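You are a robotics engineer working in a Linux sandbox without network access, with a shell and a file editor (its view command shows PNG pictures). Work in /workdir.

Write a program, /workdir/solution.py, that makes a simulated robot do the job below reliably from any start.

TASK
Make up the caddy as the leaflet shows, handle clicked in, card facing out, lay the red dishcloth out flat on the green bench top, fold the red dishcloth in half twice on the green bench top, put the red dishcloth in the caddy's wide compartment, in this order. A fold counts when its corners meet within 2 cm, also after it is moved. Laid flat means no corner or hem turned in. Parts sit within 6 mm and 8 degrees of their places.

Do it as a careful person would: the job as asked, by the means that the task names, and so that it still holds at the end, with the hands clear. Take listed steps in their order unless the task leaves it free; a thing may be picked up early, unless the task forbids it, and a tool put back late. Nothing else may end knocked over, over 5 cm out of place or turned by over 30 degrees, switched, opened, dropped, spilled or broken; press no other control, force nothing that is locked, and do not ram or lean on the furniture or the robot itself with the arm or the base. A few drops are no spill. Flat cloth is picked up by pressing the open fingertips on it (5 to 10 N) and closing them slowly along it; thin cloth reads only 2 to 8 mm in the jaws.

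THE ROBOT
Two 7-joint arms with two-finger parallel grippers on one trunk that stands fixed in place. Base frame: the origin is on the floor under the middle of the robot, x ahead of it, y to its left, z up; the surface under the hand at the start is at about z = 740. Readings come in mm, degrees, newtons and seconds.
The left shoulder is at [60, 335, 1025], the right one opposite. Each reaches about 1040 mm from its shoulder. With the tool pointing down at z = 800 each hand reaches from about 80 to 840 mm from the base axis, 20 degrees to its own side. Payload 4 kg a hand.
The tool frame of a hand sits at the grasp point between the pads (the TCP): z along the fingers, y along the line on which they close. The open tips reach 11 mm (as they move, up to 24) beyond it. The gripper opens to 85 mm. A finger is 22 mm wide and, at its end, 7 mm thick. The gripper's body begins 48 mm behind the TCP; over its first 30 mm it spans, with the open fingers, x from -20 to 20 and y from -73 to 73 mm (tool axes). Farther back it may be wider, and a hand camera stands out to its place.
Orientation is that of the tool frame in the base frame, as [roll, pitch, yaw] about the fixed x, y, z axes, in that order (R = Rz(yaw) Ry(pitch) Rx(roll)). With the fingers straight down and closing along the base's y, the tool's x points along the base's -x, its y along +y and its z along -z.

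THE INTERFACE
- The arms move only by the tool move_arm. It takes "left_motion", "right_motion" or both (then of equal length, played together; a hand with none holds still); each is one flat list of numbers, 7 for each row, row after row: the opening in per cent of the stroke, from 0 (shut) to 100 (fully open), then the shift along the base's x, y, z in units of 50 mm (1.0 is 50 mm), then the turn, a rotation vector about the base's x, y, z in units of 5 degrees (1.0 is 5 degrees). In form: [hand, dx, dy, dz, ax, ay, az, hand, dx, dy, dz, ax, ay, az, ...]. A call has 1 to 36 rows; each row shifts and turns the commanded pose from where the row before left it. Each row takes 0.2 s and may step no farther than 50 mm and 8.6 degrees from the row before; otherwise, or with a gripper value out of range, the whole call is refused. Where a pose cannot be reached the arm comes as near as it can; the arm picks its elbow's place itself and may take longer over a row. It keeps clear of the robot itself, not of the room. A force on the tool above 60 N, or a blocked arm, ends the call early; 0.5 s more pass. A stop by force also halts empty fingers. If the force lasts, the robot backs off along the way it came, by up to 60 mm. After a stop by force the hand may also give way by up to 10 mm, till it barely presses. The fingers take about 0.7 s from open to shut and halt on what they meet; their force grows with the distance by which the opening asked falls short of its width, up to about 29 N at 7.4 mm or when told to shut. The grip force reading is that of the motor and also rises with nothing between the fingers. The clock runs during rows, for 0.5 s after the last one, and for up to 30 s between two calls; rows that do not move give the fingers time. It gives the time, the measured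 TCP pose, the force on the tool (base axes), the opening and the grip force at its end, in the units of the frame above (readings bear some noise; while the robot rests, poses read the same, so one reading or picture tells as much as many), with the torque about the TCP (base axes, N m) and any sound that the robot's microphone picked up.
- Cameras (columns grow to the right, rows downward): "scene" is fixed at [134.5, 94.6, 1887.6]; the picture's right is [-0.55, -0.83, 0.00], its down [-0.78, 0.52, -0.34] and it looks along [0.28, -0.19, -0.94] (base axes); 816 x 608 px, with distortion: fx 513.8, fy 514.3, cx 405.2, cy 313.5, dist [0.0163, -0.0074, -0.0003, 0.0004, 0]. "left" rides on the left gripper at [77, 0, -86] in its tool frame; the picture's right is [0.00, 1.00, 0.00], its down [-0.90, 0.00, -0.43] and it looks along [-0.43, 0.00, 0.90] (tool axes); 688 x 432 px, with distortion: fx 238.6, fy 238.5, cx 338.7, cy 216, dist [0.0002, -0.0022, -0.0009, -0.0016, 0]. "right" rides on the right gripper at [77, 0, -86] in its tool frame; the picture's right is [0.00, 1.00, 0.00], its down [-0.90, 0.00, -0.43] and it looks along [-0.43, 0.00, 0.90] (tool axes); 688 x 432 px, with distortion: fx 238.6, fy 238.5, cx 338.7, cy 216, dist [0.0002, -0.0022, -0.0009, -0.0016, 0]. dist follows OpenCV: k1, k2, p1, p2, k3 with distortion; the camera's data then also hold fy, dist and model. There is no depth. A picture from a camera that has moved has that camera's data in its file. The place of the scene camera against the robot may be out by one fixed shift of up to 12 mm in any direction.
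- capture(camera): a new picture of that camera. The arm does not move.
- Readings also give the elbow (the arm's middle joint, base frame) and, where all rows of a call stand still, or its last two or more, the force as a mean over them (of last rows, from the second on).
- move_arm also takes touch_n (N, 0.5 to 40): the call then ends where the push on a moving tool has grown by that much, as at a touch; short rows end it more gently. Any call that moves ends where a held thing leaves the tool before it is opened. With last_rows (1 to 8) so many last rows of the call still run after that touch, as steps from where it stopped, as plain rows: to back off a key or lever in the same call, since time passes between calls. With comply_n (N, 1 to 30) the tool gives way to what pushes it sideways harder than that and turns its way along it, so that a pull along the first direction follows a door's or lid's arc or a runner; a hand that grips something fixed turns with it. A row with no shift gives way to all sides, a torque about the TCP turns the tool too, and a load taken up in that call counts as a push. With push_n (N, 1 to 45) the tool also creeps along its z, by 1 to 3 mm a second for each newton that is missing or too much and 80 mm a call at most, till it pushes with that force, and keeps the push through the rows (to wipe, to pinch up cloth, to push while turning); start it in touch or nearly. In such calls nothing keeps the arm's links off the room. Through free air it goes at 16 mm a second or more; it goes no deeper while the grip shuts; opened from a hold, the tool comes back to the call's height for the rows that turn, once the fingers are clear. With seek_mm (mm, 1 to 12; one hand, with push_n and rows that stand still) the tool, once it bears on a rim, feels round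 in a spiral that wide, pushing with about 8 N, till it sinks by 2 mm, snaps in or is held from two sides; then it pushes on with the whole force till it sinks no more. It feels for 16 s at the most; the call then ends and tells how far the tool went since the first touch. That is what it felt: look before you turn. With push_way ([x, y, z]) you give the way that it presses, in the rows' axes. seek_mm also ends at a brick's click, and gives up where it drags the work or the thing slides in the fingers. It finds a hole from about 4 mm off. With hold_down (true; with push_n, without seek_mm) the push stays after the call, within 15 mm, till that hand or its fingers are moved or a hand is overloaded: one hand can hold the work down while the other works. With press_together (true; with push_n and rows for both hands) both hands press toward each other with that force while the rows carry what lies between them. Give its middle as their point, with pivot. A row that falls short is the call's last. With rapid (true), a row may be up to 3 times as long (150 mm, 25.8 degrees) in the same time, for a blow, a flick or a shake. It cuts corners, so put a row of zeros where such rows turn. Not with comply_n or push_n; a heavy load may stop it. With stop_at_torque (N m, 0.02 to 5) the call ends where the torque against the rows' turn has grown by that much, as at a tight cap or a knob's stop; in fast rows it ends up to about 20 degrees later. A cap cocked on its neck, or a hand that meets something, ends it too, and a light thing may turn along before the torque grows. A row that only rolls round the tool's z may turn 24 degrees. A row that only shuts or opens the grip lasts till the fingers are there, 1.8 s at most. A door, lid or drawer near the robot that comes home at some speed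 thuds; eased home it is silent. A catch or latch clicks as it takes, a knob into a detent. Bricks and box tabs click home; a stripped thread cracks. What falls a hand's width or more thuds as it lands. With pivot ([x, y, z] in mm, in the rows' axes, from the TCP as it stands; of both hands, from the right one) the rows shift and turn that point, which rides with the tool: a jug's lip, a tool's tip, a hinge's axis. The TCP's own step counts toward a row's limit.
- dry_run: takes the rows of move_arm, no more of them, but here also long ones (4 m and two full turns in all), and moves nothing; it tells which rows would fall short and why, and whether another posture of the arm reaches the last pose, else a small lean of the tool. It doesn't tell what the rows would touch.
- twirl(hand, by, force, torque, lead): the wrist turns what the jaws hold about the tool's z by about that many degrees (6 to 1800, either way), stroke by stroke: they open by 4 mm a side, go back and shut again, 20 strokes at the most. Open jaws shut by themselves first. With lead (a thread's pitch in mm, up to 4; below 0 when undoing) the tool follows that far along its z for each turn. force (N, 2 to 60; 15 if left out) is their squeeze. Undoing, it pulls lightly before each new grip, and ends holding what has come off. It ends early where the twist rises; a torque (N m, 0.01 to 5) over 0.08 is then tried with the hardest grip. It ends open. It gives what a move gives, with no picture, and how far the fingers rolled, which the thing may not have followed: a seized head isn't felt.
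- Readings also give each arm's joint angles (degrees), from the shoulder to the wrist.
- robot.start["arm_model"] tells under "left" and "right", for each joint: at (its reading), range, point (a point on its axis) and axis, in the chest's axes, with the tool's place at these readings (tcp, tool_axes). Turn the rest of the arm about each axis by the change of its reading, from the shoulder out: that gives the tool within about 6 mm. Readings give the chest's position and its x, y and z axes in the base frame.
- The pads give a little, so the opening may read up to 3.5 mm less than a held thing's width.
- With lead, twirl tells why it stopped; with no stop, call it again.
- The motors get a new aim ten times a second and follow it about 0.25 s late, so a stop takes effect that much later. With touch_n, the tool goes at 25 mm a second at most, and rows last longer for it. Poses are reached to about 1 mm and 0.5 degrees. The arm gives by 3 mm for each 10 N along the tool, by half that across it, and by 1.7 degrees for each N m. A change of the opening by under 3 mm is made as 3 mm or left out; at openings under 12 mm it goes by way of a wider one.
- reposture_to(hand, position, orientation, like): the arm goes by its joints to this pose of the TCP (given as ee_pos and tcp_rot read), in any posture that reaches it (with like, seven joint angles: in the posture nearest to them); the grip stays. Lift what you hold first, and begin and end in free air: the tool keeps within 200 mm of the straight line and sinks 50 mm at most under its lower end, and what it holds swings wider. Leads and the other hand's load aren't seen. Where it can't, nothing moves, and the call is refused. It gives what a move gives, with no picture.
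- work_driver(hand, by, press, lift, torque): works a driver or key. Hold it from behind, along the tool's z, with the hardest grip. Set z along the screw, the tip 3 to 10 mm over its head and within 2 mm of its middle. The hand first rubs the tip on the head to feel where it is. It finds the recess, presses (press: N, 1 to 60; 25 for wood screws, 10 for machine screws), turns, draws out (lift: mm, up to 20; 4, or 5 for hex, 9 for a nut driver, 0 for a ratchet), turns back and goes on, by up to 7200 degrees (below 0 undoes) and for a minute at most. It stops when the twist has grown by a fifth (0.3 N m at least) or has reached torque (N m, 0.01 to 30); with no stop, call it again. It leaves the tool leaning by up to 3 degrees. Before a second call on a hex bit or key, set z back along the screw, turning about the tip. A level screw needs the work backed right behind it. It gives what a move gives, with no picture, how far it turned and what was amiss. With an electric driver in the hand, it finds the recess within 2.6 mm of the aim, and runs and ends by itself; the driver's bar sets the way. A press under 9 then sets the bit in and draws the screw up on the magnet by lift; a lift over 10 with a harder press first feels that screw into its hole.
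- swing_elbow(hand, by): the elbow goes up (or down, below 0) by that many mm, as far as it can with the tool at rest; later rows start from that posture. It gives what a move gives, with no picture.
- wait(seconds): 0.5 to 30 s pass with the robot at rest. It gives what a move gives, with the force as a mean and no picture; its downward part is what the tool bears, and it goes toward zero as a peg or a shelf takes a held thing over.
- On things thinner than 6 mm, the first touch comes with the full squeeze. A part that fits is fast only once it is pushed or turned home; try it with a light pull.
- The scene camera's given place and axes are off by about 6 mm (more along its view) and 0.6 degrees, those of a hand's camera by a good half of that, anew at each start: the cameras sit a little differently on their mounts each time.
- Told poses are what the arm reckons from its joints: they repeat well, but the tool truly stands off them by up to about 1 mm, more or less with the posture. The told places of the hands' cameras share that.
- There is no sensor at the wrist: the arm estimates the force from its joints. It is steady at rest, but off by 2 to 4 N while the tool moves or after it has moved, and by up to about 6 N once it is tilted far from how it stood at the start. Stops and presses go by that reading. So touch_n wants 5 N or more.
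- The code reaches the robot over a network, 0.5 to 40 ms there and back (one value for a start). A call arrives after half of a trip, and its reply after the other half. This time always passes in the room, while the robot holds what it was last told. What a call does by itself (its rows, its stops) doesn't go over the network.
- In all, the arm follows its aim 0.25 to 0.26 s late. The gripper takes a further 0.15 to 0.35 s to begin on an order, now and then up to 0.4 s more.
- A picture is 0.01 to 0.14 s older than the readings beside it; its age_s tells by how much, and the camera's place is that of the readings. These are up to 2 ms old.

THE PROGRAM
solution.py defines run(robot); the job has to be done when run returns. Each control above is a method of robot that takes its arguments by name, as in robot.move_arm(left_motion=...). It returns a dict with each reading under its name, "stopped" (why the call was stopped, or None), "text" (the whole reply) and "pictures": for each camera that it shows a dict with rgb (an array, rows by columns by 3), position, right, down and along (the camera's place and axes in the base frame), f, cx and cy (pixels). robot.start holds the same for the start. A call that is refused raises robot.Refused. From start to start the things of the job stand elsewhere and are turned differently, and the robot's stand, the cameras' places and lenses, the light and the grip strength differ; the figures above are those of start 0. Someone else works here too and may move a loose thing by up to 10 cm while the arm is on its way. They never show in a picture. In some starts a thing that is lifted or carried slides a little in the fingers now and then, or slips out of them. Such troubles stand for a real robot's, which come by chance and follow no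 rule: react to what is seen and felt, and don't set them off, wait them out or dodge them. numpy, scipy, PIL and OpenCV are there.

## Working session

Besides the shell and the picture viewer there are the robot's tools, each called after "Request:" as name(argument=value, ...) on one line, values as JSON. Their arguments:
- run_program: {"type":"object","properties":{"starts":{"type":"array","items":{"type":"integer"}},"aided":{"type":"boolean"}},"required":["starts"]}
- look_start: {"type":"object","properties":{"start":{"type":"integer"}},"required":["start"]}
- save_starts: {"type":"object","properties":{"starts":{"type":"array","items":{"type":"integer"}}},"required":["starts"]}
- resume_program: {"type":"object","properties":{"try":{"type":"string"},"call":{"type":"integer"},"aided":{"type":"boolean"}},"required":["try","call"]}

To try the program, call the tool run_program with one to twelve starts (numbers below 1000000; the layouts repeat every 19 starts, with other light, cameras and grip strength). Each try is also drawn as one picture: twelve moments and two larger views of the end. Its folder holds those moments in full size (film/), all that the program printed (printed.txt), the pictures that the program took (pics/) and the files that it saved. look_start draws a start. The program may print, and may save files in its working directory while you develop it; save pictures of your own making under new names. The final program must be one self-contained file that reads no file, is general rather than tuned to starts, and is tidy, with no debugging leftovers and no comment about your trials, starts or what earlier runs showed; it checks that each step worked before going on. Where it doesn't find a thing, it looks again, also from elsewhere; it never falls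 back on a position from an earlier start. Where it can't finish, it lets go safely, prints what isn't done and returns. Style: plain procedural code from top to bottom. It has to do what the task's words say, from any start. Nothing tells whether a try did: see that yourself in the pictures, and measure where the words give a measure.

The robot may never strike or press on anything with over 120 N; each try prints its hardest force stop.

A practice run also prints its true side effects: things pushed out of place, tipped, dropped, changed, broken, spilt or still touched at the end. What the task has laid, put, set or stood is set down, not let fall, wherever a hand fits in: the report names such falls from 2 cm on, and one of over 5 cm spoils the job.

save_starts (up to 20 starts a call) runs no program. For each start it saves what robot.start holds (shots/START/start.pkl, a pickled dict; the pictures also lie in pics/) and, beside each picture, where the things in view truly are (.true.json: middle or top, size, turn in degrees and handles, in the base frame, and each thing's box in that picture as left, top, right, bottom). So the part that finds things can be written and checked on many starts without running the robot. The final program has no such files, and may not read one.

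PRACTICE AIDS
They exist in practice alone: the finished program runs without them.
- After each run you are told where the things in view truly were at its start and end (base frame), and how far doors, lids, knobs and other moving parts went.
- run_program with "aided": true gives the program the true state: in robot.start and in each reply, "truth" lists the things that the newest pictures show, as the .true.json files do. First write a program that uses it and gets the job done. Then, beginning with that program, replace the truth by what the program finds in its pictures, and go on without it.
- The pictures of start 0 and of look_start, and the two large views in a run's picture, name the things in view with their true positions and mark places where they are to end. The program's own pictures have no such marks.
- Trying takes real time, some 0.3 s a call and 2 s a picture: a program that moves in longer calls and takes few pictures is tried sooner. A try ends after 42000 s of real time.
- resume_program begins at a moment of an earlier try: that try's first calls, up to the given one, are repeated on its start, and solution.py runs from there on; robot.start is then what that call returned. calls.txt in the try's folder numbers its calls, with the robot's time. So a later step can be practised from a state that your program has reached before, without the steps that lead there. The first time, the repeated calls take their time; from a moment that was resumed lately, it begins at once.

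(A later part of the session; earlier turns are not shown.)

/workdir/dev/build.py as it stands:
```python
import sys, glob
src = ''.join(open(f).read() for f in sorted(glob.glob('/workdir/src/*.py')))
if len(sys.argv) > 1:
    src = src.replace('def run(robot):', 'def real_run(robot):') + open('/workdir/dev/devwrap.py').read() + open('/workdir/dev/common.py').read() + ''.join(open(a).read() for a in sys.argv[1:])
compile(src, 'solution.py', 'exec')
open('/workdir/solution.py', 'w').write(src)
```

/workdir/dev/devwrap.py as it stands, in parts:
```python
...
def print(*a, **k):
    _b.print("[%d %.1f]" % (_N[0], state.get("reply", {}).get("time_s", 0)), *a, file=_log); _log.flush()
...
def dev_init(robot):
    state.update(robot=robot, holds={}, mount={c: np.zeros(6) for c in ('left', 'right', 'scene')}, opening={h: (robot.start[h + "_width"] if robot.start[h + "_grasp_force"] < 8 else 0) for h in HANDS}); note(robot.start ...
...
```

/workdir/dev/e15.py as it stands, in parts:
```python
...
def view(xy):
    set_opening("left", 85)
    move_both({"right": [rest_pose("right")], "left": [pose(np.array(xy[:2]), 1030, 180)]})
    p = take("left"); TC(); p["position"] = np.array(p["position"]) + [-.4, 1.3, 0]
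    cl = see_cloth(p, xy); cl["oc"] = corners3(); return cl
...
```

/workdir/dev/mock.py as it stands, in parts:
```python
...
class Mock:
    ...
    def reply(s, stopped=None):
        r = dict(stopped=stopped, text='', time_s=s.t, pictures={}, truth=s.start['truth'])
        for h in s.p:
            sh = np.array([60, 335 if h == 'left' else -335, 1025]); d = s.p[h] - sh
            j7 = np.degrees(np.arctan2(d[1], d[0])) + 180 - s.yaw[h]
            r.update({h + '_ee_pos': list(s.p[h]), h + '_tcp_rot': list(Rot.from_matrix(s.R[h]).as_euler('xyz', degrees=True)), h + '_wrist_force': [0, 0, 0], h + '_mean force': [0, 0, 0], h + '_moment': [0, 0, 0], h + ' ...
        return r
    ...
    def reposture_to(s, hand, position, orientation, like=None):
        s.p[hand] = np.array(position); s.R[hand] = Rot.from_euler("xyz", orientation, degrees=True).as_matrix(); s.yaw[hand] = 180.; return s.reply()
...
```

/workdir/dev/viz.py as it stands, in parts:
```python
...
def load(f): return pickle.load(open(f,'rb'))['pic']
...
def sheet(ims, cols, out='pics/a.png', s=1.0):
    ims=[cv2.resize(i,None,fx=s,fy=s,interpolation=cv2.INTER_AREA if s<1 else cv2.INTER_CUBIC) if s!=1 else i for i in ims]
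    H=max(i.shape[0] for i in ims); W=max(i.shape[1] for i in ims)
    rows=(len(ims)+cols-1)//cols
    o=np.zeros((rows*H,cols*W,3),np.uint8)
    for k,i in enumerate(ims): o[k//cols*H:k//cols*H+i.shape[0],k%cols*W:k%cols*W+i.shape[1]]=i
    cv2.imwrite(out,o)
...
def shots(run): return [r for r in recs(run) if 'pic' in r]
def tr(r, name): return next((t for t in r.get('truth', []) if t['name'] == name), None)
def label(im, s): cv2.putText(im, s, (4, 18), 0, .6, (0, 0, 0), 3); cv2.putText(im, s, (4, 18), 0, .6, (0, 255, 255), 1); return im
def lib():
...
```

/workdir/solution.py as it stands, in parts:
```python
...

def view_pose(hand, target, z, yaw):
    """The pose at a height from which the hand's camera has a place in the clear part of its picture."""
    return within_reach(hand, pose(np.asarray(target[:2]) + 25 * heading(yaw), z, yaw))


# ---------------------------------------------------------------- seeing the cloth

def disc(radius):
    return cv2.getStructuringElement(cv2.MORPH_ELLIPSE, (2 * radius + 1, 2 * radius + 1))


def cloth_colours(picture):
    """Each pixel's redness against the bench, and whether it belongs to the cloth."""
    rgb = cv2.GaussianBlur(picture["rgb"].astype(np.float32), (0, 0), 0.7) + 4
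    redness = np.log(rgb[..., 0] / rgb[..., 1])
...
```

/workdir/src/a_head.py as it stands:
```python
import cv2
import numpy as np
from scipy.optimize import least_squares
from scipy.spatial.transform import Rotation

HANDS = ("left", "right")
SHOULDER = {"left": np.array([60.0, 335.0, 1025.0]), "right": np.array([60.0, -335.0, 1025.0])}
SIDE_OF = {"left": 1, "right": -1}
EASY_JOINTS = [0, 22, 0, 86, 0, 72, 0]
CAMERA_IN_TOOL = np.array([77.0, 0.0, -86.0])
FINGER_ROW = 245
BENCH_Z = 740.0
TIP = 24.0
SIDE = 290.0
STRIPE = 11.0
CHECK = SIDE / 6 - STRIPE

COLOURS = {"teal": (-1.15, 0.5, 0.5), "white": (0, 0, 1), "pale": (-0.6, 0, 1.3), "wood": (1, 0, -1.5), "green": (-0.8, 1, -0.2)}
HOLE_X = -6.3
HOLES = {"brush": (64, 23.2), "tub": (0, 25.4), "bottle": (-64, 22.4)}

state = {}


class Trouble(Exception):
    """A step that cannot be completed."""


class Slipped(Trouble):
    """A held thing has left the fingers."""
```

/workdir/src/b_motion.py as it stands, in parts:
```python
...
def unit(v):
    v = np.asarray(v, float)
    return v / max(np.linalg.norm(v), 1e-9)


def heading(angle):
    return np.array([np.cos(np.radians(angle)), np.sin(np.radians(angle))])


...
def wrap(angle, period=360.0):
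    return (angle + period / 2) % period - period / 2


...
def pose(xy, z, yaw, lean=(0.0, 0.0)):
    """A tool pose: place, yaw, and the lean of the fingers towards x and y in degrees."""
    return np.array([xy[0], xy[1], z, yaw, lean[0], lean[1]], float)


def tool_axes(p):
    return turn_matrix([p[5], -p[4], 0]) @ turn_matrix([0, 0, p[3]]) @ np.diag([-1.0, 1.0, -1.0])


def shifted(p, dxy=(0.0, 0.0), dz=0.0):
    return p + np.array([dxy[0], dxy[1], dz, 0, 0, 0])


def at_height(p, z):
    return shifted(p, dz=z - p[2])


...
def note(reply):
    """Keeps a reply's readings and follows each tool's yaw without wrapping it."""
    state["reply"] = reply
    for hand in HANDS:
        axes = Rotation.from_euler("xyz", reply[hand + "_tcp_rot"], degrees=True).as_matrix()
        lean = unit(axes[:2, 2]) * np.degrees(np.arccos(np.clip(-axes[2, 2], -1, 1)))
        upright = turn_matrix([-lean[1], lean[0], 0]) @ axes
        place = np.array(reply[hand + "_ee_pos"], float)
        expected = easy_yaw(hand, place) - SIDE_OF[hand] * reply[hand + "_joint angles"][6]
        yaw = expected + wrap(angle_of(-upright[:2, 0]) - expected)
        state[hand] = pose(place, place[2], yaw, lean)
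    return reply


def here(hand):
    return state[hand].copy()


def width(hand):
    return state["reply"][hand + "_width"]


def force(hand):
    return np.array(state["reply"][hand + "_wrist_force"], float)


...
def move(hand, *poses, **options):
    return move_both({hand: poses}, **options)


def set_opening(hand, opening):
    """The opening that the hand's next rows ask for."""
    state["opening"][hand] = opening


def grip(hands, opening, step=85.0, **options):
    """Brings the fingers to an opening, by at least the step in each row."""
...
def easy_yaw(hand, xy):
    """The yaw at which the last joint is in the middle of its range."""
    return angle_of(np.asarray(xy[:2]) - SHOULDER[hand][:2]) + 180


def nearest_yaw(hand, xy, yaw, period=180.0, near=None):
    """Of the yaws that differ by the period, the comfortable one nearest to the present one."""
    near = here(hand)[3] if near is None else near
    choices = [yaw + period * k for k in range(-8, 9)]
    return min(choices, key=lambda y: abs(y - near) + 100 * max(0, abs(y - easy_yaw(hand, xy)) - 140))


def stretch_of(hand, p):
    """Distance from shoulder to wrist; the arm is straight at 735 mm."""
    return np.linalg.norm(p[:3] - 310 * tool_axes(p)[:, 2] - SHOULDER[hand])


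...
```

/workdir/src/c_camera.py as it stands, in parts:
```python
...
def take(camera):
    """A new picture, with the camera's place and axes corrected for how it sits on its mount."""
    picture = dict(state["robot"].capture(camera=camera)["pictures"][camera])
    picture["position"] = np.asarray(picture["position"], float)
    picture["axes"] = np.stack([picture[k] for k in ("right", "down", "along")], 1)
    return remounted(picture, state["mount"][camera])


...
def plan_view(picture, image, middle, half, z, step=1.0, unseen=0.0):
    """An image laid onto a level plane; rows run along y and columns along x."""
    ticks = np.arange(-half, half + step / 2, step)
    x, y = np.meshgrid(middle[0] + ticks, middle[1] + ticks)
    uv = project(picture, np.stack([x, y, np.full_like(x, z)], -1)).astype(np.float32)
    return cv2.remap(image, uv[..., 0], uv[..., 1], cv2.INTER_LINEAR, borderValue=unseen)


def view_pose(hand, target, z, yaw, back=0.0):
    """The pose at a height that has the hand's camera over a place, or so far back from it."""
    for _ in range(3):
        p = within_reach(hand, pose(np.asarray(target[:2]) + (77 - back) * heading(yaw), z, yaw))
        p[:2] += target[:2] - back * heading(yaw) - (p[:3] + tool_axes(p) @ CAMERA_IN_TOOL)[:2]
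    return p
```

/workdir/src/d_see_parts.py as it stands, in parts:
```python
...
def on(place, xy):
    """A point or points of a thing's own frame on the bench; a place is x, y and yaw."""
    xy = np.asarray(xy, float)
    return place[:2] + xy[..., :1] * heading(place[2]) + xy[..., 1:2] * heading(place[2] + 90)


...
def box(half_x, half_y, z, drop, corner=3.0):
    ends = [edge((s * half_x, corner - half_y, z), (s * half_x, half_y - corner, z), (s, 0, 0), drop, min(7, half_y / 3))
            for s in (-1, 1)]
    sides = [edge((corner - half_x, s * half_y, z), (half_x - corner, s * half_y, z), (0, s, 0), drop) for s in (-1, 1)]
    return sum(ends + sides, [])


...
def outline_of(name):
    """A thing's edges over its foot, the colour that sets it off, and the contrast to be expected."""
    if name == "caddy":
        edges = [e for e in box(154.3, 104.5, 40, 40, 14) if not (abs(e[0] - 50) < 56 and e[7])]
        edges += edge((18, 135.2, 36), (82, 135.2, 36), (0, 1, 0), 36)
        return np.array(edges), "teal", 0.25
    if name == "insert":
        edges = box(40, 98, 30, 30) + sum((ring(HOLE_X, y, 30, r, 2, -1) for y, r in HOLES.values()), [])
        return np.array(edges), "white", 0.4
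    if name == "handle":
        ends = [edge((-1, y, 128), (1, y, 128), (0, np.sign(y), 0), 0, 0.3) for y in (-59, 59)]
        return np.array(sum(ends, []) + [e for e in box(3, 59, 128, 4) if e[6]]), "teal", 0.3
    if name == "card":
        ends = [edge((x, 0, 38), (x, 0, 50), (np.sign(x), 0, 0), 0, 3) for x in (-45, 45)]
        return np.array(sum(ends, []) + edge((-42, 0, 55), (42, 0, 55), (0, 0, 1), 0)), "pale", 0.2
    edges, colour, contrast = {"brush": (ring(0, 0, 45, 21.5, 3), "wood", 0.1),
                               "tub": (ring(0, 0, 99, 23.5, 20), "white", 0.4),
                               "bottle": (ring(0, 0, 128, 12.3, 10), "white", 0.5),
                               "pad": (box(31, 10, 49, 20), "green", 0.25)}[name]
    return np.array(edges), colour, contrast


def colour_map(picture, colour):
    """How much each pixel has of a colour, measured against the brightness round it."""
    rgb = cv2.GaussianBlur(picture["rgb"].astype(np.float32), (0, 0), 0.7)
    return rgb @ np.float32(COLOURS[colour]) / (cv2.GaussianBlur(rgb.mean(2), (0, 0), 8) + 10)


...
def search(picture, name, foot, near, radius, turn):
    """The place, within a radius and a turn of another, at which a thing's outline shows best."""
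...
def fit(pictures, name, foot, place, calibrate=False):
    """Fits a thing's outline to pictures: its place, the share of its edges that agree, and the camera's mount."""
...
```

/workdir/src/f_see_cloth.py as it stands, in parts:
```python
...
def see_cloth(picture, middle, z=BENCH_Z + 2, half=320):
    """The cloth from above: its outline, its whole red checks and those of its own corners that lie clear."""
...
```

View /workdir/pics/a.png

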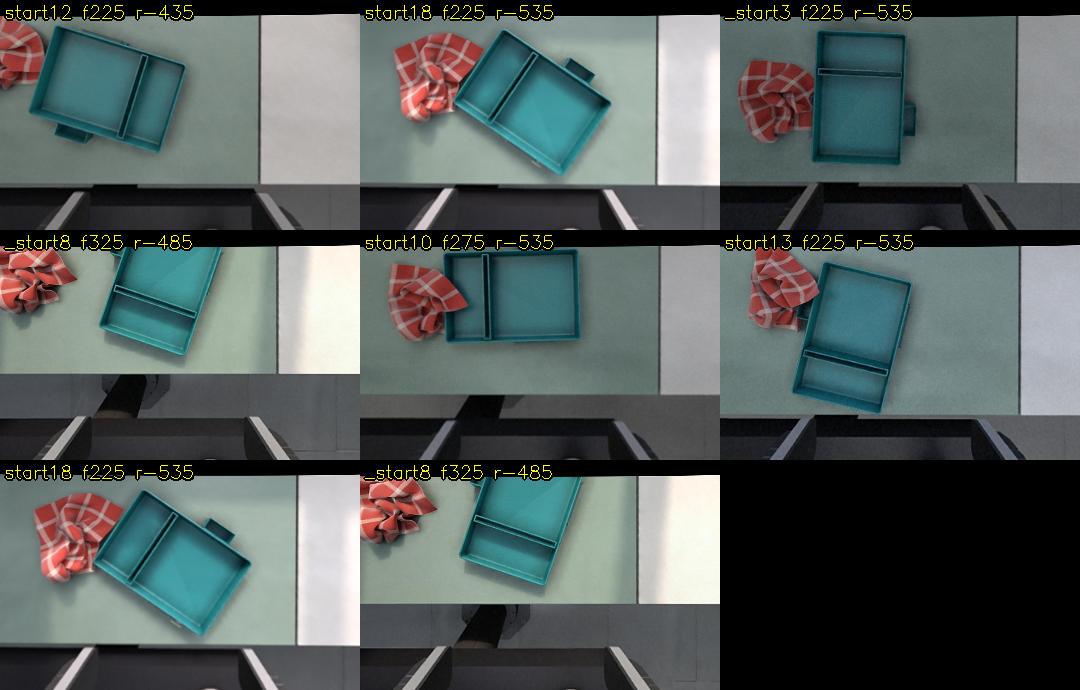

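```bash
cd /workdir; python - <<'E'
import json,numpy as np,glob
o=[]
for s in range(19):
    T={}
    for f in glob.glob(f'shots/{s}/pics/*.true.json'):
        for t in json.load(open(f))['things']: T[t['name']]=t
    y=T['caddy parts tray']['yaw']
    o.append([T[n]['yaw']-y if n in T else None for n in ('combo price card','white caddy insert','teal caddy handle','green scouring pad')])
print(o); print(T['caddy parts tray'],T['combo price card'])
E
cp -r src src_old
python - <<'E'
import re
p='/workdir/src/a_head.py'; s=open(p).read()
s=s.replace('''FINGER_ROW = 245
''','''SIGHT_IN_TOOL = np.array([-0.15, 0.0, 1.0])
FINGER_ROW = 245
''').replace('''BENCH_Z = 740.0
''','''BENCH_Z = 740.0
TRAY_Z = 746.0
CADDY_Z = 744.0
CLEAR_Z = 885.0
''').replace('''
state = {}
''','''
# The parts in the leaflet's order: place on the tray, place in the caddy (foot above its floor), fingertips on the
# part, turn and lean of the tool against the part, width in the jaws, depth of the seat.
PARTS = {
    "insert": dict(tray=(0, 50, 90), home=(-108, 0, 0), tips=(29, 0, 33), turn=180, lean=15, width=50, depth=36),
    "handle": dict(tray=(0, 115, 90), home=(-58.4, 0, 0), tips=(0, 0, 104), turn=270, lean=0, width=6, depth=36),
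    "brush": dict(tray=(72, -50, 90), home=(HOLE_X, 64, 0), tips=(0, 0, 60), turn=180, lean=0, width=31, depth=30),
    "tub": dict(tray=(0, -50, 90), home=(HOLE_X, 0, 0), tips=(0, 0, 72), turn=180, lean=0, width=47, depth=30),
    "bottle": dict(tray=(-72, -50, 90), home=(HOLE_X, -64, 0), tips=(0, 0, 109), turn=180, lean=0, width=24, depth=30),
    "card": dict(tray=(-50, -118, 0), home=(50, -108.3, 8), tips=(0, 0, 40), turn=180, lean=0, width=1, depth=28),
    "pad": dict(tray=(62, -118, 0), home=(50, 120, 8), tips=(0, 0, 36), turn=270, lean=0, width=62, depth=24),
}
# How each thing is looked at: the point aimed at, the tool's turn against the thing, and the tool's height.
VIEWS = {"caddy": ((0, 0), 270, 960), "insert": ((-60, 0), 180, 960), "handle": ((0, 0), 270, 1010),
         "brush": ((-40, 0), 180, 930), "tub": ((-35, 0), 180, 930), "bottle": ((-30, 0), 180, 940),
         "card": ((0, 70), 180, 930), "pad": ((0, 0), 270, 900)}
# Where the caddy is held to slide it, empty and made up: the point, the tool's height, the width in the jaws.
BY_CHANNEL = ((-58.4, 0), 780, 15)
BY_POCKET = ((50, 121), 768, 72)

state = {}
''')
open(p,'w').write(s)

p='/workdir/src/b_motion.py'; s=open(p).read()
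s=s.replace('''    state["reply"] = reply
''','''    state["reply"] = reply
    state["clicked"] = state.get("clicked") or "snap" in reply["text"] or "click" in reply["text"]
''')
a=s.index('def stretch_of'); 
s=s[:a]+'''def wrist_of(hand, p):
    """The way from shoulder to wrist; the arm is straight when it is 735 mm long."""
    return p[:3] - 310 * tool_axes(p)[:, 2] - SHOULDER[hand]


def stretch_of(hand, p):
    return np.linalg.norm(wrist_of(hand, p))


def within_reach(hand, p):
    """The pose, leaned so that the arm is neither stretched straight nor has its upper part upright."""
    away = unit(p[:2] - SHOULDER[hand][:2])
    p = p.copy()
    for _ in range(45):
        wrist = wrist_of(hand, p)
        length = np.linalg.norm(wrist)
        if length > 690:
            p[4:] += away
        elif np.arcsin(wrist[2] / length) + np.arccos((78645 + length ** 2) / (842 * length)) > np.radians(85):
            p[4:] -= away
        else:
            break
    return p


def travel(hand, *poses):
    """Moves a hand through free air, leaning it on the way wherever the arm needs that."""
    path = [here(hand), *poses]
    steps = []
    for start, end in zip(path, path[1:]):
        count = int(max(np.linalg.norm((end - start)[:3]) / 44, np.linalg.norm((end - start)[3:]) / 8)) + 1
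        steps += [within_reach(hand, p) for p in np.linspace(start, end, count + 1)[1:]]
    move(hand, *steps, speed=240, turn=42)


def go_to(hand, p, z=930.0):
    """Goes up to a height at least, across, and down to a pose."""
    z = max(z, p[2], here(hand)[2])
    travel(hand, at_height(here(hand), z), at_height(p, z), p)


def rest_pose(hand):
    place = SHOULDER[hand][:2] + [360, 200 * SIDE_OF[hand]]
    return pose(place, 1000, easy_yaw(hand, place))


def ready_arm(hand):
    """Brings an arm to an easy posture, with the elbow up and the last joint centred."""
    p = pose(SHOULDER[hand][:2] + [450, 0], 1020, 180)
    turn = Rotation.from_matrix(tool_axes(p)).as_euler("xyz", degrees=True)
    note(state["robot"].reposture_to(hand=hand, position=p[:3].tolist(), orientation=turn.tolist(), like=EASY_JOINTS))
'''
open(p,'w').write(s)

p='/workdir/src/c_camera.py'; s=open(p).read()
s=s[:s.index('def view_pose')]+'''def view_pose(hand, target, z, yaw):
    """The pose at a height from which a point shows amid the part of the picture that the fingers leave free."""
    p = pose(target, z, nearest_yaw(hand, target, yaw, 360))
    for _ in range(6):
        p = within_reach(hand, pose(p, z, p[3]))
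        camera, sight = p[:3] + tool_axes(p) @ CAMERA_IN_TOOL, tool_axes(p) @ SIGHT_IN_TOOL
        p[:2] += (target - camera - sight * (target[2] - camera[2]) / sight[2])[:2]
    return p


def look(hand, target, z, yaw):
    go_to(hand, view_pose(hand, np.asarray(target, float), z, yaw))
    return take(hand)
'''
open(p,'w').write(s)

p='/workdir/src/d_see_parts.py'; s=open(p).read()
s=s.replace('''    edges, colour, contrast = {"brush"''','''    edges, colour, contrast = {"tray": (box(110, 145, 30, 30), "wood", 0.3),
                               "brush"''')
s+='''

def spot(picture, name, foot, near, radius, turn):
    """A thing's place in a picture, or None where it does not show well."""
    turn = 0 if name in HOLES else turn
    place, share, _ = fit([picture], name, foot, search(picture, name, foot, near, radius, turn))
    print("spot", name, place, "%.2f" % share, ERR(name, place))
    if name in HOLES:
        place[2] = near[2]
    return place if share > 0.55 else None


def locate(hand, name, foot, near):
    """Finds a thing from close above; where it does not show, from higher up and from other sides."""
    aim, turn, z = VIEWS[name]
    height = foot + outline_of(name)[0][:, 2].mean()
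    views = [(0, 0, 100, 15), (0, 90, 170, 60), (-45, 60, 170, 90), (45, 60, 170, 90)]
    for _ in range(6):
        swing, rise, radius, leeway = views[0]
        picture = look(hand, [*on(near, aim), height], z + rise, near[2] + turn + swing)
        place = spot(picture, name, foot, near, radius, leeway)
        if place is None:
            views = views[1:] + views[:1]
        elif rise or np.linalg.norm((place - near)[:2]) > 25:
            near, views = place, sorted(views, key=lambda view: view[1])
        else:
            return place
    raise Trouble(f"the {name} is not to be seen")


def calibrate(hand, caddy):
    """Finds how a hand's camera sits on its mount, and the caddy's place, from five views of its rim."""
    views = [((0, 100), 960, 180), ((0, -60), 1000, 180), ((0, -10), 930, 90), ((0, 60), 960, 10), ((50, 90), 910, 110)]
    for _ in range(3):
        pictures = [look(hand, [*(caddy[:2] + shift), BENCH_Z + 40], z, 180 + SIDE_OF[hand] * (yaw - 180))
                    for shift, z, yaw in views]
        place, share, mount = fit(pictures, "caddy", BENCH_Z, caddy, calibrate=True)
        print("calibrate", hand, place, "%.2f" % share, mount, ERR("caddy", place))
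        if share > 0.7:
            state["mount"][hand] = mount
            return place
        caddy = locate(hand, "caddy", BENCH_Z, caddy)
    raise Trouble("the caddy is not to be seen")


def bench_corner(picture):
    """The bench top's front edge and its right end, where its green stops."""
    red, green, blue = np.moveaxis(cv2.GaussianBlur(picture["rgb"].astype(np.float32), (0, 0), 1) + 10, 2, 0)
    middle, half = np.array([400, -400]), 400
    plan = plan_view(picture, np.minimum(np.log(green * green / (red * blue)), 0.25), middle, half, BENCH_Z)
    front = 150 + np.median(plan[400:750, 156:456] - plan[400:750, 144:444], 0).argmax()
    strip = plan[:, front + 30:front + 250]
    return middle - half + [front, 6 + np.median(strip[12:512] - strip[:500], 1).argmax()]
'''
open(p,'w').write(s)
E
cat > src/e_assembly.py <<'E'


# ---------------------------------------------------------------- moving the caddy

def survey(hand, name, near, turn):
    """Finds a large thing from high above its side of the bench; gives its place and the picture."""
    for shift in ((0, 0), (50, 0), (-40, 80), (0, -100)):
        picture = look(hand, [*(near[:2] + shift), BENCH_Z], 1080, 180)
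        place = spot(picture, name, BENCH_Z, near, 220, turn)
        if place is not None:
            return place, picture
    raise Trouble(f"the {name} is not to be seen")


def slide_caddy(path, hold):
    """Slides the caddy over the bench top with the right hand, from the first place of a path to its last."""
    point, z, wide = hold
    steps = [p for a, b in zip(path, path[1:]) for p in np.linspace(a, b, 2 + int(abs(b[2] - a[2]) / 10))]
    turn = min(range(-810, 811, 180),
               key=lambda t: max(abs(p[2] + t - easy_yaw("right", on(p, point))) for p in steps))
    poses = [pose(on(p, point), z + 2, p[2] + turn) for p in steps]
    set_opening("right", min(85, wide + 25))
    go_to("right", shifted(poses[0], dz=42), 950)
    move("right", shifted(poses[0], dz=-2), touch_n=10)
    grip("right", 0)
    print("caddy grip", width("right"), here("right") - poses[0])
    if abs(width("right") - wide) < 4:
        move("right", *poses, speed=120, turn=30)
        move("right", shifted(poses[-1], dz=-2))
    grip("right", min(85, wide + 25))
    move("right", shifted(here("right"), dz=50))
    travel("right", at_height(here("right"), 950))


def bring_caddy(goal, hold, turn_at=None):
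    """Brings the caddy to a place, turning it clear of the cloth, and checks that it stands there."""
    for _ in range(4):
        caddy = state["caddy"] = locate("right", "caddy", BENCH_Z, state["caddy"])
        goal = np.append(goal[:2], caddy[2] + wrap(goal[2] - caddy[2]))
        if np.linalg.norm((goal - caddy)[:2]) < 15 and abs(goal[2] - caddy[2]) < 4:
            caddy[2] = wrap(caddy[2])
            return
        turning = turn_at is not None and abs(goal[2] - caddy[2]) > 10
        detour = [np.append(turn_at, caddy[2]), np.append(turn_at, goal[2])] if turning else []
        slide_caddy([caddy, *detour, goal], hold)
        state["caddy"] = goal
    raise Trouble("the caddy could not be moved")


def heap_edge(picture):
    """How far to the right the cloth reaches."""
    cloth = see_cloth(picture, [state["front"] + 230, 30])
    if cloth is None:
        raise Trouble("the dishcloth is not to be seen")
    print("heap", cloth["outline"].min(0), cloth["outline"].max(0))
    return cloth["outline"][:, 1].min()


def set_caddy_beside_cloth(edge, yaw, hold):
    """Stands the caddy at a yaw just clear of the cloth, where the left arm reaches it; gives the cloth's edge."""
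    front = state["front"]
    for _ in range(3):
        turn_at = [front + 155, min(state["caddy"][1] - 40, edge - 215)]
        bring_caddy(np.array([front + 150, edge - 180, yaw]), hold, turn_at)
        edge = heap_edge(look("right", [front + 220, edge - 130, BENCH_Z], 1080, 180))
        if edge - state["caddy"][1] > 160:
            go_to("right", rest_pose("right"))
            return edge
    raise Trouble("the dishcloth does not come clear of the caddy")


# ---------------------------------------------------------------- making up the caddy

def hold_pose(name, place, foot, lean):
    """The left hand's pose when it holds a part that stands at a place."""
    part = PARTS[name]
    xy = on(place, part["tips"])
    yaw = nearest_yaw("left", xy, place[2] + part["turn"], 360, easy_yaw("left", xy))
    p = pose(xy, foot + part["tips"][2], yaw, -lean * heading(yaw))
    p[:3] -= TIP * tool_axes(p)[:, 2]
    return p


def home_of(name, seen=False):
    """A part's place in the caddy and the height of its foot; if seen, from a new look at what takes it."""
    base = "insert" if name in HOLES else "caddy"
    if seen:
        state[base] = locate("left", base, CADDY_Z if name in HOLES else BENCH_Z, state[base])
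    home = PARTS[name]["home"]
    return np.append(on(state[base], home), state[base][2]), CADDY_Z + home[2]


def lean_for(name, place):
    """The lean of the grip that suits the arm both where the part stands and over its place in the caddy."""
    def strain(lean):
        near = stretch_of("left", hold_pose(name, place, TRAY_Z, lean))
        far = stretch_of("left", shifted(hold_pose(name, *home_of(name), lean), dz=60))
        return abs(lean - PARTS[name]["lean"]) + max(0, 250 - near) + max(0, far - 688)
    return min(range(-25, 31), key=strain)


def carry_height(name):
    return CLEAR_Z + PARTS[name]["tips"][2] + TIP


def let_go_of(name):
    grip("left", PARTS[name]["width"] + 14)
    move("left", shifted(here("left"), dz=35), speed=80)
    travel("left", at_height(here("left"), 940))


def pick_up(name, p):
    """Grips a part and lifts it clear; tells whether it is in the jaws."""
    wide = PARTS[name]["width"]
    set_opening("left", min(85, wide + 22))
    go_to("left", shifted(p, dz=35))
    move("left", p, touch_n=8)
    grip("left", 0)
    print("grip", name, width("left"), here("left") - p)
    if abs(width("left") - wide) > 4 or width("left") < 0.3 or here("left")[2] > p[2] + 6:
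        grip("left", min(85, wide + 22))
        travel("left", at_height(here("left"), 940))
        return False
    state["holds"]["left"] = wide / 3
    move("left", shifted(p, dz=35), speed=60)
    travel("left", at_height(p, carry_height(name)))
    return True


def lower_into_seat(name, p):
    """Lowers a held part into its seat, feeling round for it where it meets the rim; tells whether it went in."""
    depth = PARTS[name]["depth"]
    go_to("left", shifted(p, dz=depth + 25), carry_height(name))
    if name == "insert":
        shifts = [0]
    elif name in ("card", "handle", "pad"):
        way = tool_axes(p)[:2, 0 if name == "pad" else 1]
        shifts = [d * way for d in (0, 1.5, -1.5, 3, -3)]
    else:
        shifts = [0] + [2 * heading(p[3] + angle) for angle in (0, 180, 60, 240, 120, 300)]
    for shift in shifts:
        aim = shifted(p, shift + np.zeros(2))
        move("left", shifted(aim, dz=depth + 12), speed=60)
        move("left", shifted(aim, dz=-3), speed=15, touch_n=6)
        print("seat", name, here("left") - p, force("left"), TRUE(name))
        if here("left")[2] < p[2] + depth - 12:
            return True
        move("left", at_height(here("left"), p[2] + depth + 12), speed=60)
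    return False


def click_in():
    """Pushes the handle down, harder each time, until its catches are heard to take."""
    for _ in range(4):
        if not state["clicked"]:
            move("left", shifted(here("left"), dz=-10), speed=10, touch_n=12)
            print("push", here("left"), force("left"), state["clicked"])
    return state["clicked"]


def sits_home(name):
    """Looks whether a part that has been let go stands in its place."""
    home, foot = home_of(name)
    aim, turn, z = VIEWS[name]
    picture = look("left", [*on(home, aim), foot + outline_of(name)[0][:, 2].mean()], max(z, 940), home[2] + turn)
    place = spot(picture, name, foot, home, 10, 6)
    if name == "insert":
        state["insert"] = place
    return place is not None and np.linalg.norm((place - home)[:2]) < 6


def install(name):
    """Takes a part from the tray to its place; one that will not go in is set back and gripped anew."""
    print("=====", name)
    x, y, turn = PARTS[name]["tray"]
    place = np.append(on(state["tray"], (x, y)), state["tray"][2] + turn)
    for _ in range(4):
        place = locate("left", name, TRAY_Z, place)
        lean = lean_for(name, place)
        source = hold_pose(name, place, TRAY_Z, lean)
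        state["clicked"] = False
        try:
            if not pick_up(name, source):
                continue
            if lower_into_seat(name, hold_pose(name, *home_of(name, seen=True), lean)) and (name != "handle" or click_in()):
                let_go_of(name)
                print("home", name, "lean", lean, sits_home(name), TRUE(name))
                return
            go_to("left", shifted(source, dz=45), carry_height(name))
            move("left", shifted(source, dz=-2), speed=20, touch_n=6)
            let_go_of(name)
        except Slipped:
            print("SLIPPED", TRUE(name))
            set_opening("left", 85)
    raise Trouble(f"the {name} does not go into its place")


def make_up_caddy():
    for hand in HANDS:
        ready_arm(hand)
    state["tray"], _ = survey("left", "tray", np.array([450.0, 380.0, -90.0]), 40)
    caddy, picture = survey("right", "caddy", np.array([480.0, -230.0, 0.0]), 180)
    state["front"], state["right end"] = bench_corner(picture)
    print("bench", state["front"], state["right end"])
    state["caddy"] = calibrate("right", caddy)
    edge = set_caddy_beside_cloth(heap_edge(picture), -90, BY_CHANNEL)
    state["caddy"] = calibrate("left", state["caddy"])
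    for name in PARTS:
        if name == "pad":
            go_to("left", rest_pose("left"))
            set_caddy_beside_cloth(edge, 0, BY_POCKET)
        install(name)
    go_to("left", rest_pose("left"))
    bring_caddy(np.array([state["front"] + 165, max(state["right end"] + 135, -450), 0]), BY_POCKET)
E
cat >> dev/devwrap.py <<'E'
NAMES = {"insert": "white caddy insert", "handle": "teal caddy handle", "brush": "pot brush", "tub": "scouring powder tub", "bottle": "dish gel bottle", "card": "combo price card", "pad": "green scouring pad", "caddy": "teal caddy", "tray": "caddy parts tray"}
def tplace(name):
    t = T(NAMES[name])
    if not t: return np.full(3, np.nan)
    p = np.array([*t["centre"][:2], t["yaw"]], float)
    if name == "caddy":
        w = T("caddy's wide compartment"); p[:2] = on(p, (0, -11.5))
        if w: p[:2] = (p[:2] + on(np.array([*w["top"][:2], p[2]]), (-50, 0))) / 2
    return p
def ERR(name, place):
    d = place - tplace(name); d[2] = wrap(d[2]); return d
def TRUE(name):
    t = T(NAMES[name])
    if not t: return None
    c = tplace("caddy"); d = tplace(name) - c
    return np.array([d[:2] @ heading(c[2]), d[:2] @ heading(c[2] + 90), wrap(d[2])]), t["tilt"], t["foot_top_z"]
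E
cat > dev/e17.py <<'E'
def dev_main(robot):
    dev_init(robot); make_up_caddy(); take("scene")
    for n in PARTS: print("end", n, TRUE(n))
E
cat > dev/v3.py <<'E'
import sys,time; sys.path.insert(0,'/workdir')
from dev.viz import *
L=lib(); np.set_printoptions(precision=1,suppress=True)
for run in sorted(glob.glob('runs/02[12]*')):
    S=shots(run); p=pic(S[1]); b=tr(S[1],'green bench top')['top']
    t=tr(S[0],'caddy parts tray'); t0=time.time(); c=L.search(pic(S[0]),'tray',740,np.array([450,380,-90.]),220,40); f=L.fit([pic(S[0])],'tray',740,c)
    tt=np.array([*t['centre'][:2],t['yaw']])
    print(run,L.bench_corner(p)-[b[0]-395,b[1]-600],c-tt,f[0]-tt,'%.2f'%f[1],time.time()-t0)
E
python dev/v3.py
```

```text
[[0.0, 90.0, 90.0, 0.0], [0.0, 90.0, 90.0, 0.0], [0.0, 90.0, 90.0, 0.0], [0.0, 90.0, 90.0, 0.0], [0.0, 90.0, 90.0, 0.0], [0.0, 90.0, 90.0, 0.0], [0.0, 90.0, 90.0, 0.0], [0.0, 90.0, 90.0, 0.0], [0.0, 90.0, 90.0, 0.0], [0.0, 90.0, 90.0, 0.0], [0.0, 90.0, 90.0, 0.0], [0.0, 90.0, 90.0, 0.0], [0.0, 90.0, 90.0, 0.0], [0.0, 90.0, 90.0, 0.0], [0.0, 90.0, 90.0, 0.0], [0.0, 90.0, 90.0, 0.0], [0.0, 90.0, 90.0, 0.0], [0.0, 90.0, 90.0, 0.0], [0.0, 90.0, 90.0, 0.0]]
{'name': 'caddy parts tray', 'centre': [404.0, 392.0, 755.0], 'size': [220.0, 290.0, 30.0], 'yaw': -91.0, 'tilt': 0, 'foot_top_z': [740.0, 770.0], 'box': [396, 22, 585, 218]} {'name': 'combo price card', 'centre': [287.0, 445.0, 773.0], 'size': [90.0, 1.0, 55.0], 'yaw': -91.0, 'tilt': 2, 'foot_top_z': [746.0, 801.0], 'box': [507, 42, 602, 51]}
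runs/021_start12 [-11. -11.] [13.  -9.  -0.7] [13.3 -8.6  0. ] 0.32 0.7747735977172852
runs/021_start18 [-18.  -4.] [ 6.  -4.  -1.7] [ 4.8 -2.9 -0.9] 0.09 0.4274585247039795
runs/021_start3 [-7. -2.] [ 6.  -2.  -0.3] [ 6.  -2.  -0.7] 0.02 0.5365297794342041
runs/021_start8 [-10.  -5.] [ 3.  -3.   2.3] [  6.7 -15.1  -0.4] 0.70 0.5479214191436768
runs/022_start10 [-12. -10.] [ 3.  -4.   0.7] [-0.3 -2.4  1.2] 0.22 0.9982459545135498
runs/022_start13 [-13. -10.] [ 8.  -3.  -0.3] [ 7.   2.  -0.6] 0.29 0.7914695739746094
runs/022_start18 [-14.  -4.] [ 6.  -4.  -1.7] [ 3.9 -2.3 -1. ] 0.09 0.6430845260620117
runs/022_start8 [-10.  -5.] [ 3.  -3.   2.3] [  6.6 -15.1  -0.4] 0.72 0.885695219039917
```

```bash
cd /workdir; cat > /tmp/v.py <<'E'
import sys,time; sys.path.insert(0,'/workdir')
from dev.viz import *
L=lib(); ims=[]
for run in ['runs/021_start18','runs/021_start3','runs/021_start8']:
    S=shots(run); p=pic(S[0]); ims.append(bgr(p)[:300]); m=L.colour_map(p,'wood'); ims.append(cv2.cvtColor(np.clip(128+m*150,0,255).astype(np.uint8),cv2.COLOR_GRAY2BGR)[:300])
sheet(ims,2,s=.9)
E
python /tmp/v.py
```

```text
(no output)
```

View /workdir/pics/a.png

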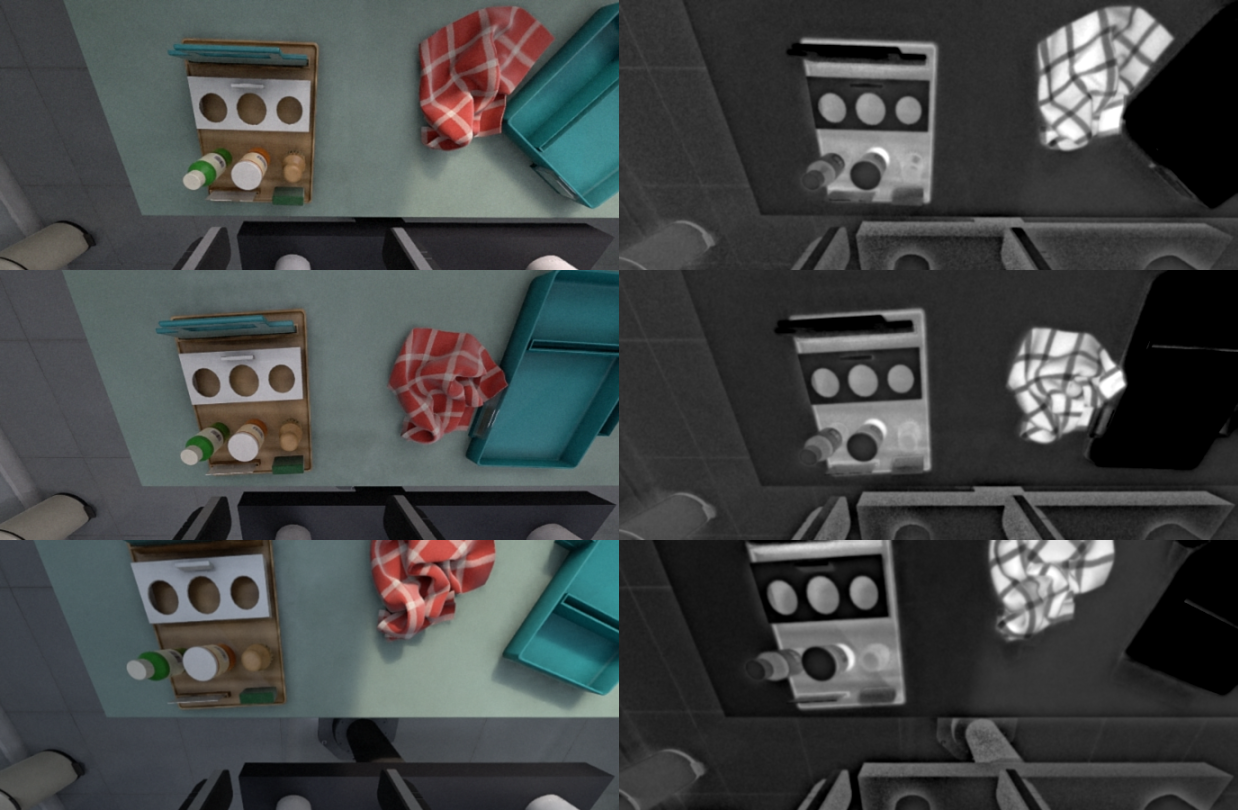

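```bash
cd /workdir; python - <<'E'
p='/workdir/src/d_see_parts.py'; s=open(p).read()
a=s.index('def bench_corner')
s=s[:a]+'''def bench_corner(picture):
    """The bench top's front edge and its right end, where its green stops."""
    red, green, blue = np.moveaxis(picture["rgb"].astype(np.float32) + 20, 2, 0)
    middle, half = np.array([400, -400]), 400
    plan = plan_view(picture, np.log(green * green / (red * blue)), middle, half, BENCH_Z)
    along_y, along_x = np.gradient(cv2.GaussianBlur(np.minimum(plan, 0.3), (0, 0), 4))
    front = 150 + np.median(along_x[400:750, 150:450], 0).argmax()
    return middle - half + [front, np.median(along_y[:500, front + 30:front + 250], 1).argmax()]
'''
open(p,'w').write(s)
E
cat > /tmp/v.py <<'E'
import sys,time; sys.path.insert(0,'/workdir')
from dev.viz import *
L=lib(); G=L.fit.__globals__; np.set_printoptions(precision=1,suppress=True,linewidth=200)
D=[]
for run in sorted(glob.glob('runs/02[12]*')):
    S=shots(run); t=tr(S[0],'caddy parts tray'); D.append((pic(S[0]),np.array([*t['centre'][:2],t['yaw']],float)))
    b=tr(S[1],'green bench top')['top']; print(L.bench_corner(pic(S[1]))-[b[0]-395,b[1]-600],end=' ')
print()
for z in (6,10,14,18,24):
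  for hx,hy in ((110,145),(108,143)):
    G['outline_of']=lambda n:(np.array(L.box(hx,hy,z,z,8)),'wood',.3)
    F=[L.fit([p],'tray',740,t) for p,t in D]
    print(z,hx,[round(f[1],2) for f in F],np.mean([f[0]-t for f,(p,t) in zip(F,D)],0))
E
python /tmp/v.py
```

```text
[-12. -12.] [-14.  -5.] [-7. -3.] [-10.  -6.] [118. 184.] [-13. -12.] [-13.  -5.] [-10.  -6.] 
6 110 [np.float64(0.54), np.float64(0.68), np.float64(0.68), np.float64(0.69), np.float64(0.71), np.float64(0.58), np.float64(0.68), np.float64(0.74)] [-0.4  2.2 -0.3]
6 108 [np.float64(0.4), np.float64(0.52), np.float64(0.59), np.float64(0.7), np.float64(0.71), np.float64(0.58), np.float64(0.48), np.float64(0.75)] [-1.7  0.4 -0.4]
10 110 [np.float64(0.54), np.float64(0.69), np.float64(0.68), np.float64(0.69), np.float64(0.68), np.float64(0.55), np.float64(0.68), np.float64(0.75)] [ 0.9  1.  -0.3]
10 108 [np.float64(0.53), np.float64(0.65), np.float64(0.54), np.float64(0.71), np.float64(0.7), np.float64(0.58), np.float64(0.64), np.float64(0.75)] [-0.7  1.1 -0.4]
14 110 [np.float64(0.51), np.float64(0.68), np.float64(0.68), np.float64(0.72), np.float64(0.65), np.float64(0.63), np.float64(0.71), np.float64(0.75)] [ 1.7 -0.1 -0.3]
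14 108 [np.float64(0.53), np.float64(0.7), np.float64(0.67), np.float64(0.7), np.float64(0.68), np.float64(0.56), np.float64(0.67), np.float64(0.73)] [ 1.3  0.  -0.3]
18 110 [np.float64(0.05), np.float64(0.58), np.float64(0.66), np.float64(0.7), np.float64(0.41), np.float64(0.65), np.float64(0.59), np.float64(0.73)] [ 2.2 -1.5 -0.3]
18 108 [np.float64(0.53), np.float64(0.7), np.float64(0.7), np.float64(0.74), np.float64(0.68), np.float64(0.64), np.float64(0.7), np.float64(0.73)] [ 2.  -1.3 -0.3]
24 110 [np.float64(0.14), np.float64(0.42), np.float64(0.59), np.float64(0.44), np.float64(0.02), np.float64(0.49), np.float64(0.43), np.float64(0.44)] [3.2 0.9 1. ]
24 108 [np.float64(0.03), np.float64(0.66), np.float64(0.75), np.float64(0.73), np.float64(0.46), np.float64(0.77), np.float64(0.7), np.float64(0.73)] [ 2.3 -3.5 -0.3]
```

```bash
cd /workdir; python - <<'E'
p='/workdir/src/d_see_parts.py'; s=open(p).read()
a=s.index('def bench_corner')
s=s[:a]+'''def bench_corner(picture):
    """The bench top's front right corner, a finger's breadth inside of where its green begins."""
    def first_rise(slope):
        return np.flatnonzero(slope > 0.4 * slope.max())[0] + 15

    red, green, blue = np.moveaxis(picture["rgb"].astype(np.float32) + 20, 2, 0)
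    middle, half = np.array([400, -400]), 400
    plan = plan_view(picture, np.log(green * green / (red * blue)), middle, half, BENCH_Z)
    along_y, along_x = np.gradient(cv2.GaussianBlur(np.clip(plan, 0, 0.25), (0, 0), 4))
    front = 170 + first_rise(np.median(along_x[400:750, 170:450], 0))
    return middle - half + [front, 100 + first_rise(np.median(along_y[100:500, front + 20:front + 250], 1))]
'''
s=s.replace('''{"tray": (box(110, 145, 30, 30), "wood", 0.3),
                               "brush"''','{"brush"')
open(p,'w').write(s)
p='/workdir/src/a_head.py'; s=open(p).read()
for a,b in (('(0, 50, 90)','(0, 0, 0)'),('(0, 115, 90)','(65, 0, 0)'),('(72, -50, 90)','(-100, -72, 0)'),('(0, -50, 90)','(-100, 0, 0)'),('(-72, -50, 90)','(-100, 72, 0)'),('(-50, -118, 0)','(-168, 50, -90)'),('(62, -118, 0)','(-168, -62, -90)')):
    assert 'tray='+a in s; s=s.replace('tray='+a,'tray='+b)
s=s.replace('''place on the tray, place in the caddy (foot above its floor), fingertips on the
# part, turn''','''place on the tray (from the insert), place in the caddy (foot above its floor),
# fingertips on the part, turn''')
open(p,'w').write(s)
p='/workdir/src/e_assembly.py'; s=open(p).read()
s=s.replace('def survey(hand, name, near, turn):','def survey(hand, name, foot, near, turn):').replace('spot(picture, name, BENCH_Z, near, 220, turn)','spot(picture, name, foot, near, 220, turn)')
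s=s.replace('survey("left", "tray", np.array([450.0, 380.0, -90.0]), 40)','survey("left", "insert", TRAY_Z, np.array([470.0, 380.0, 0.0]), 40)').replace('survey("right", "caddy", np.array','survey("right", "caddy", BENCH_Z, np.array')
open(p,'w').write(s)
E
cat > /tmp/v.py <<'E'
import sys,time; sys.path.insert(0,'/workdir')
from dev.viz import *
L=lib()
for run in sorted(glob.glob('runs/02[12]*')):
    S=shots(run)
    b=tr(S[1],'green bench top')['top']; print(L.bench_corner(pic(S[1]))-[b[0]-395,b[1]-600],end=' ')
E
python /tmp/v.py
cat > dev/e17m.py <<'E'
def spot(picture, name, foot, near, radius, turn):
    if foot == CADDY_Z or (name == "caddy" and state.get("moved")): return near.copy()
    if name == "caddy" and state["reply"]["time_s"] > 30 and "caddy" in state: return near.copy()
    return tplace(name) if name not in HOLES else np.append(tplace(name)[:2], near[2])
def fit(pictures, name, foot, place, calibrate=False): return place, 1, np.zeros(6)
def bench_corner(p): b = T("green bench top")["top"]; return np.array([b[0] - 395, b[1] - 600])
def heap_edge(p): return np.array(T("red dishcloth")["corners"])[:, 1].min()
_w = width
def width(h):
    import sys; f = sys._getframe(1).f_locals
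    return f["wide"] if "wide" in f else 50
def click_in(): return True
E
python dev/build.py dev/e17m.py dev/e17.py; for s in 16 8 12; do python dev/mock.py $s 60 | grep -v "seat\|grip\|=====" | cut -c1-150; done
```

```text
[-1. -2.] [-3.  5.] [3. 6.] [-1.  3.] [-4. -1.] [-3. -2.] [-3.  5.] [-1.  3.] [6 3.2] bench 225.0 -635.0
[16 16.9] calibrate right [ 473.1 -296.9  116. ] 1.00 [0. 0. 0. 0. 0. 0.] [0. 0. 0.]
[42 61.3] calibrate left [ 375. -296.  -90.] 1.00 [0. 0. 0. 0. 0. 0.] [-98.1   0.9 154. ]
[59 86.5] home insert lean 15 True (array([ 515.2, -223.3, -122. ]), 0, [746.0, 796.0])
[76 111.5] home handle lean 0 True (array([ 480.8, -277.8, -122. ]), 0, [746.0, 876.0])
[93 133.1] home brush lean 0 True (array([ 507.3, -100.4,  148. ]), 0, [746.0, 834.0])
[110 154.5] home tub lean 0 True (array([ 568. , -137.8,  148. ]), 0, [746.0, 846.0])
[127 175.9] home bottle lean 0 True (array([ 629.2, -176.6,  148. ]), 0, [746.0, 875.0])
[144 200.3] home card lean 8 False (array([ 646., -108.,  148.]), 2, [746.0, 801.0])
[177 250.2] home pad lean 0 False (array([551.9, -47.6, 148. ]), 0, [746.0, 796.0])
[191 269.9] end insert (array([ 515.2, -223.3, -122. ]), 0, [746.0, 796.0])
[191 269.9] end handle (array([ 480.8, -277.8, -122. ]), 0, [746.0, 876.0])
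[191 269.9] end brush (array([ 507.3, -100.4,  148. ]), 0, [746.0, 834.0])
[191 269.9] end tub (array([ 568. , -137.8,  148. ]), 0, [746.0, 846.0])
[191 269.9] end bottle (array([ 629.2, -176.6,  148. ]), 0, [746.0, 875.0])
[191 269.9] end card (array([ 646., -108.,  148.]), 2, [746.0, 801.0])
[191 269.9] end pad (array([551.9, -47.6, 148. ]), 0, [746.0, 796.0])
sim time 269.89999999999975
[6 3.2] bench 325.0 -485.0
[16 17.1] calibrate right [ 552.5 -213.8  -19. ] 1.00 [0. 0. 0. 0. 0. 0.] [0. 0. 0.]
[41 53.2] calibrate left [ 475. -179.  -90.] 1.00 [0. 0. 0. 0. 0. 0.] [-77.5  34.8 -71. ]
[58 79.0] home insert lean 15 True (array([-233.4,  630.2,   22. ]), 0, [746.0, 796.0])
[75 104.4] home handle lean 0 True (array([-172.9,  654.2,   22. ]), 0, [746.0, 876.0])
[92 126.4] home brush lean 0 True (array([-299.1,  526.1,  -68. ]), 0, [746.0, 834.0])
[109 148.2] home tub lean 0 True (array([-326. ,  591.9,  -68. ]), 0, [746.0, 846.0])
[126 170.0] home bottle lean 0 True (array([-352.2,  659. ,  -68. ]), 0, [746.0, 875.0])
[143 195.0] home card lean 0 False (array([-406.5,  613.9,  -68. ]), 2, [746.0, 801.0])
[176 245.3] home pad lean 0 False (array([-365.3,  509.6,  -68. ]), 0, [746.0, 796.0])
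[190 264.6] end insert (array([-233.4,  630.2,   22. ]), 0, [746.0, 796.0])
[190 264.6] end handle (array([-172.9,  654.2,   22. ]), 0, [746.0, 876.0])
[190 264.6] end brush (array([-299.1,  526.1,  -68. ]), 0, [746.0, 834.0])
[190 264.6] end tub (array([-326. ,  591.9,  -68. ]), 0, [746.0, 846.0])
[190 264.6] end bottle (array([-352.2,  659. ,  -68. ]), 0, [746.0, 875.0])
[190 264.6] end card (array([-406.5,  613.9,  -68. ]), 2, [746.0, 801.0])
[190 264.6] end pad (array([-365.3,  509.6,  -68. ]), 0, [746.0, 796.0])
sim time 264.59999999999974
[6 3.2] bench 225.0 -435.0
[16 17.7] calibrate right [455.2 -88.1  73. ] 1.00 [0. 0. 0. 0. 0. 0.] [0. 0. 0.]
[42 59.3] calibrate left [ 375. -117.  -90.] 1.00 [0. 0. 0. 0. 0. 0.] [ -80.2  -28.9 -163. ]
[59 84.9] home insert lean 15 True (array([559.6, 188. , -67. ]), 0, [746.0, 796.0])
[76 110.3] home handle lean 0 True (array([585.3, 127.9, -67. ]), 0, [746.0, 876.0])
[93 132.3] home brush lean 0 True (array([ 454.3,  252. , -157. ]), 0, [746.0, 834.0])
[110 154.5] home tub lean 0 True (array([ 521.1,  279.8, -157. ]), 0, [746.0, 846.0])
[127 176.7] home bottle lean 0 True (array([ 586.6,  308.2, -157. ]), 0, [746.0, 875.0])
[144 201.3] home card lean 0 False (array([ 541.1,  361.2, -157. ]), 2, [746.0, 801.0])
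[177 251.8] home pad lean 0 False (array([ 437. ,  318.9, -157. ]), 0, [746.0, 796.0])
[191 270.9] end insert (array([559.6, 188. , -67. ]), 0, [746.0, 796.0])
[191 270.9] end handle (array([585.3, 127.9, -67. ]), 0, [746.0, 876.0])
[191 270.9] end brush (array([ 454.3,  252. , -157. ]), 0, [746.0, 834.0])
[191 270.9] end tub (array([ 521.1,  279.8, -157. ]), 0, [746.0, 846.0])
[191 270.9] end bottle (array([ 586.6,  308.2, -157. ]), 0, [746.0, 875.0])
[191 270.9] end card (array([ 541.1,  361.2, -157. ]), 2, [746.0, 801.0])
[191 270.9] end pad (array([ 437. ,  318.9, -157. ]), 0, [746.0, 796.0])
sim time 270.89999999999975
```

```bash
cd /workdir; sed -i 's/        state\["insert"\] = place$/        state["insert"] = home if place is None else place/' src/e_assembly.py; python dev/build.py dev/e17.py
```

```text
(no output)
```

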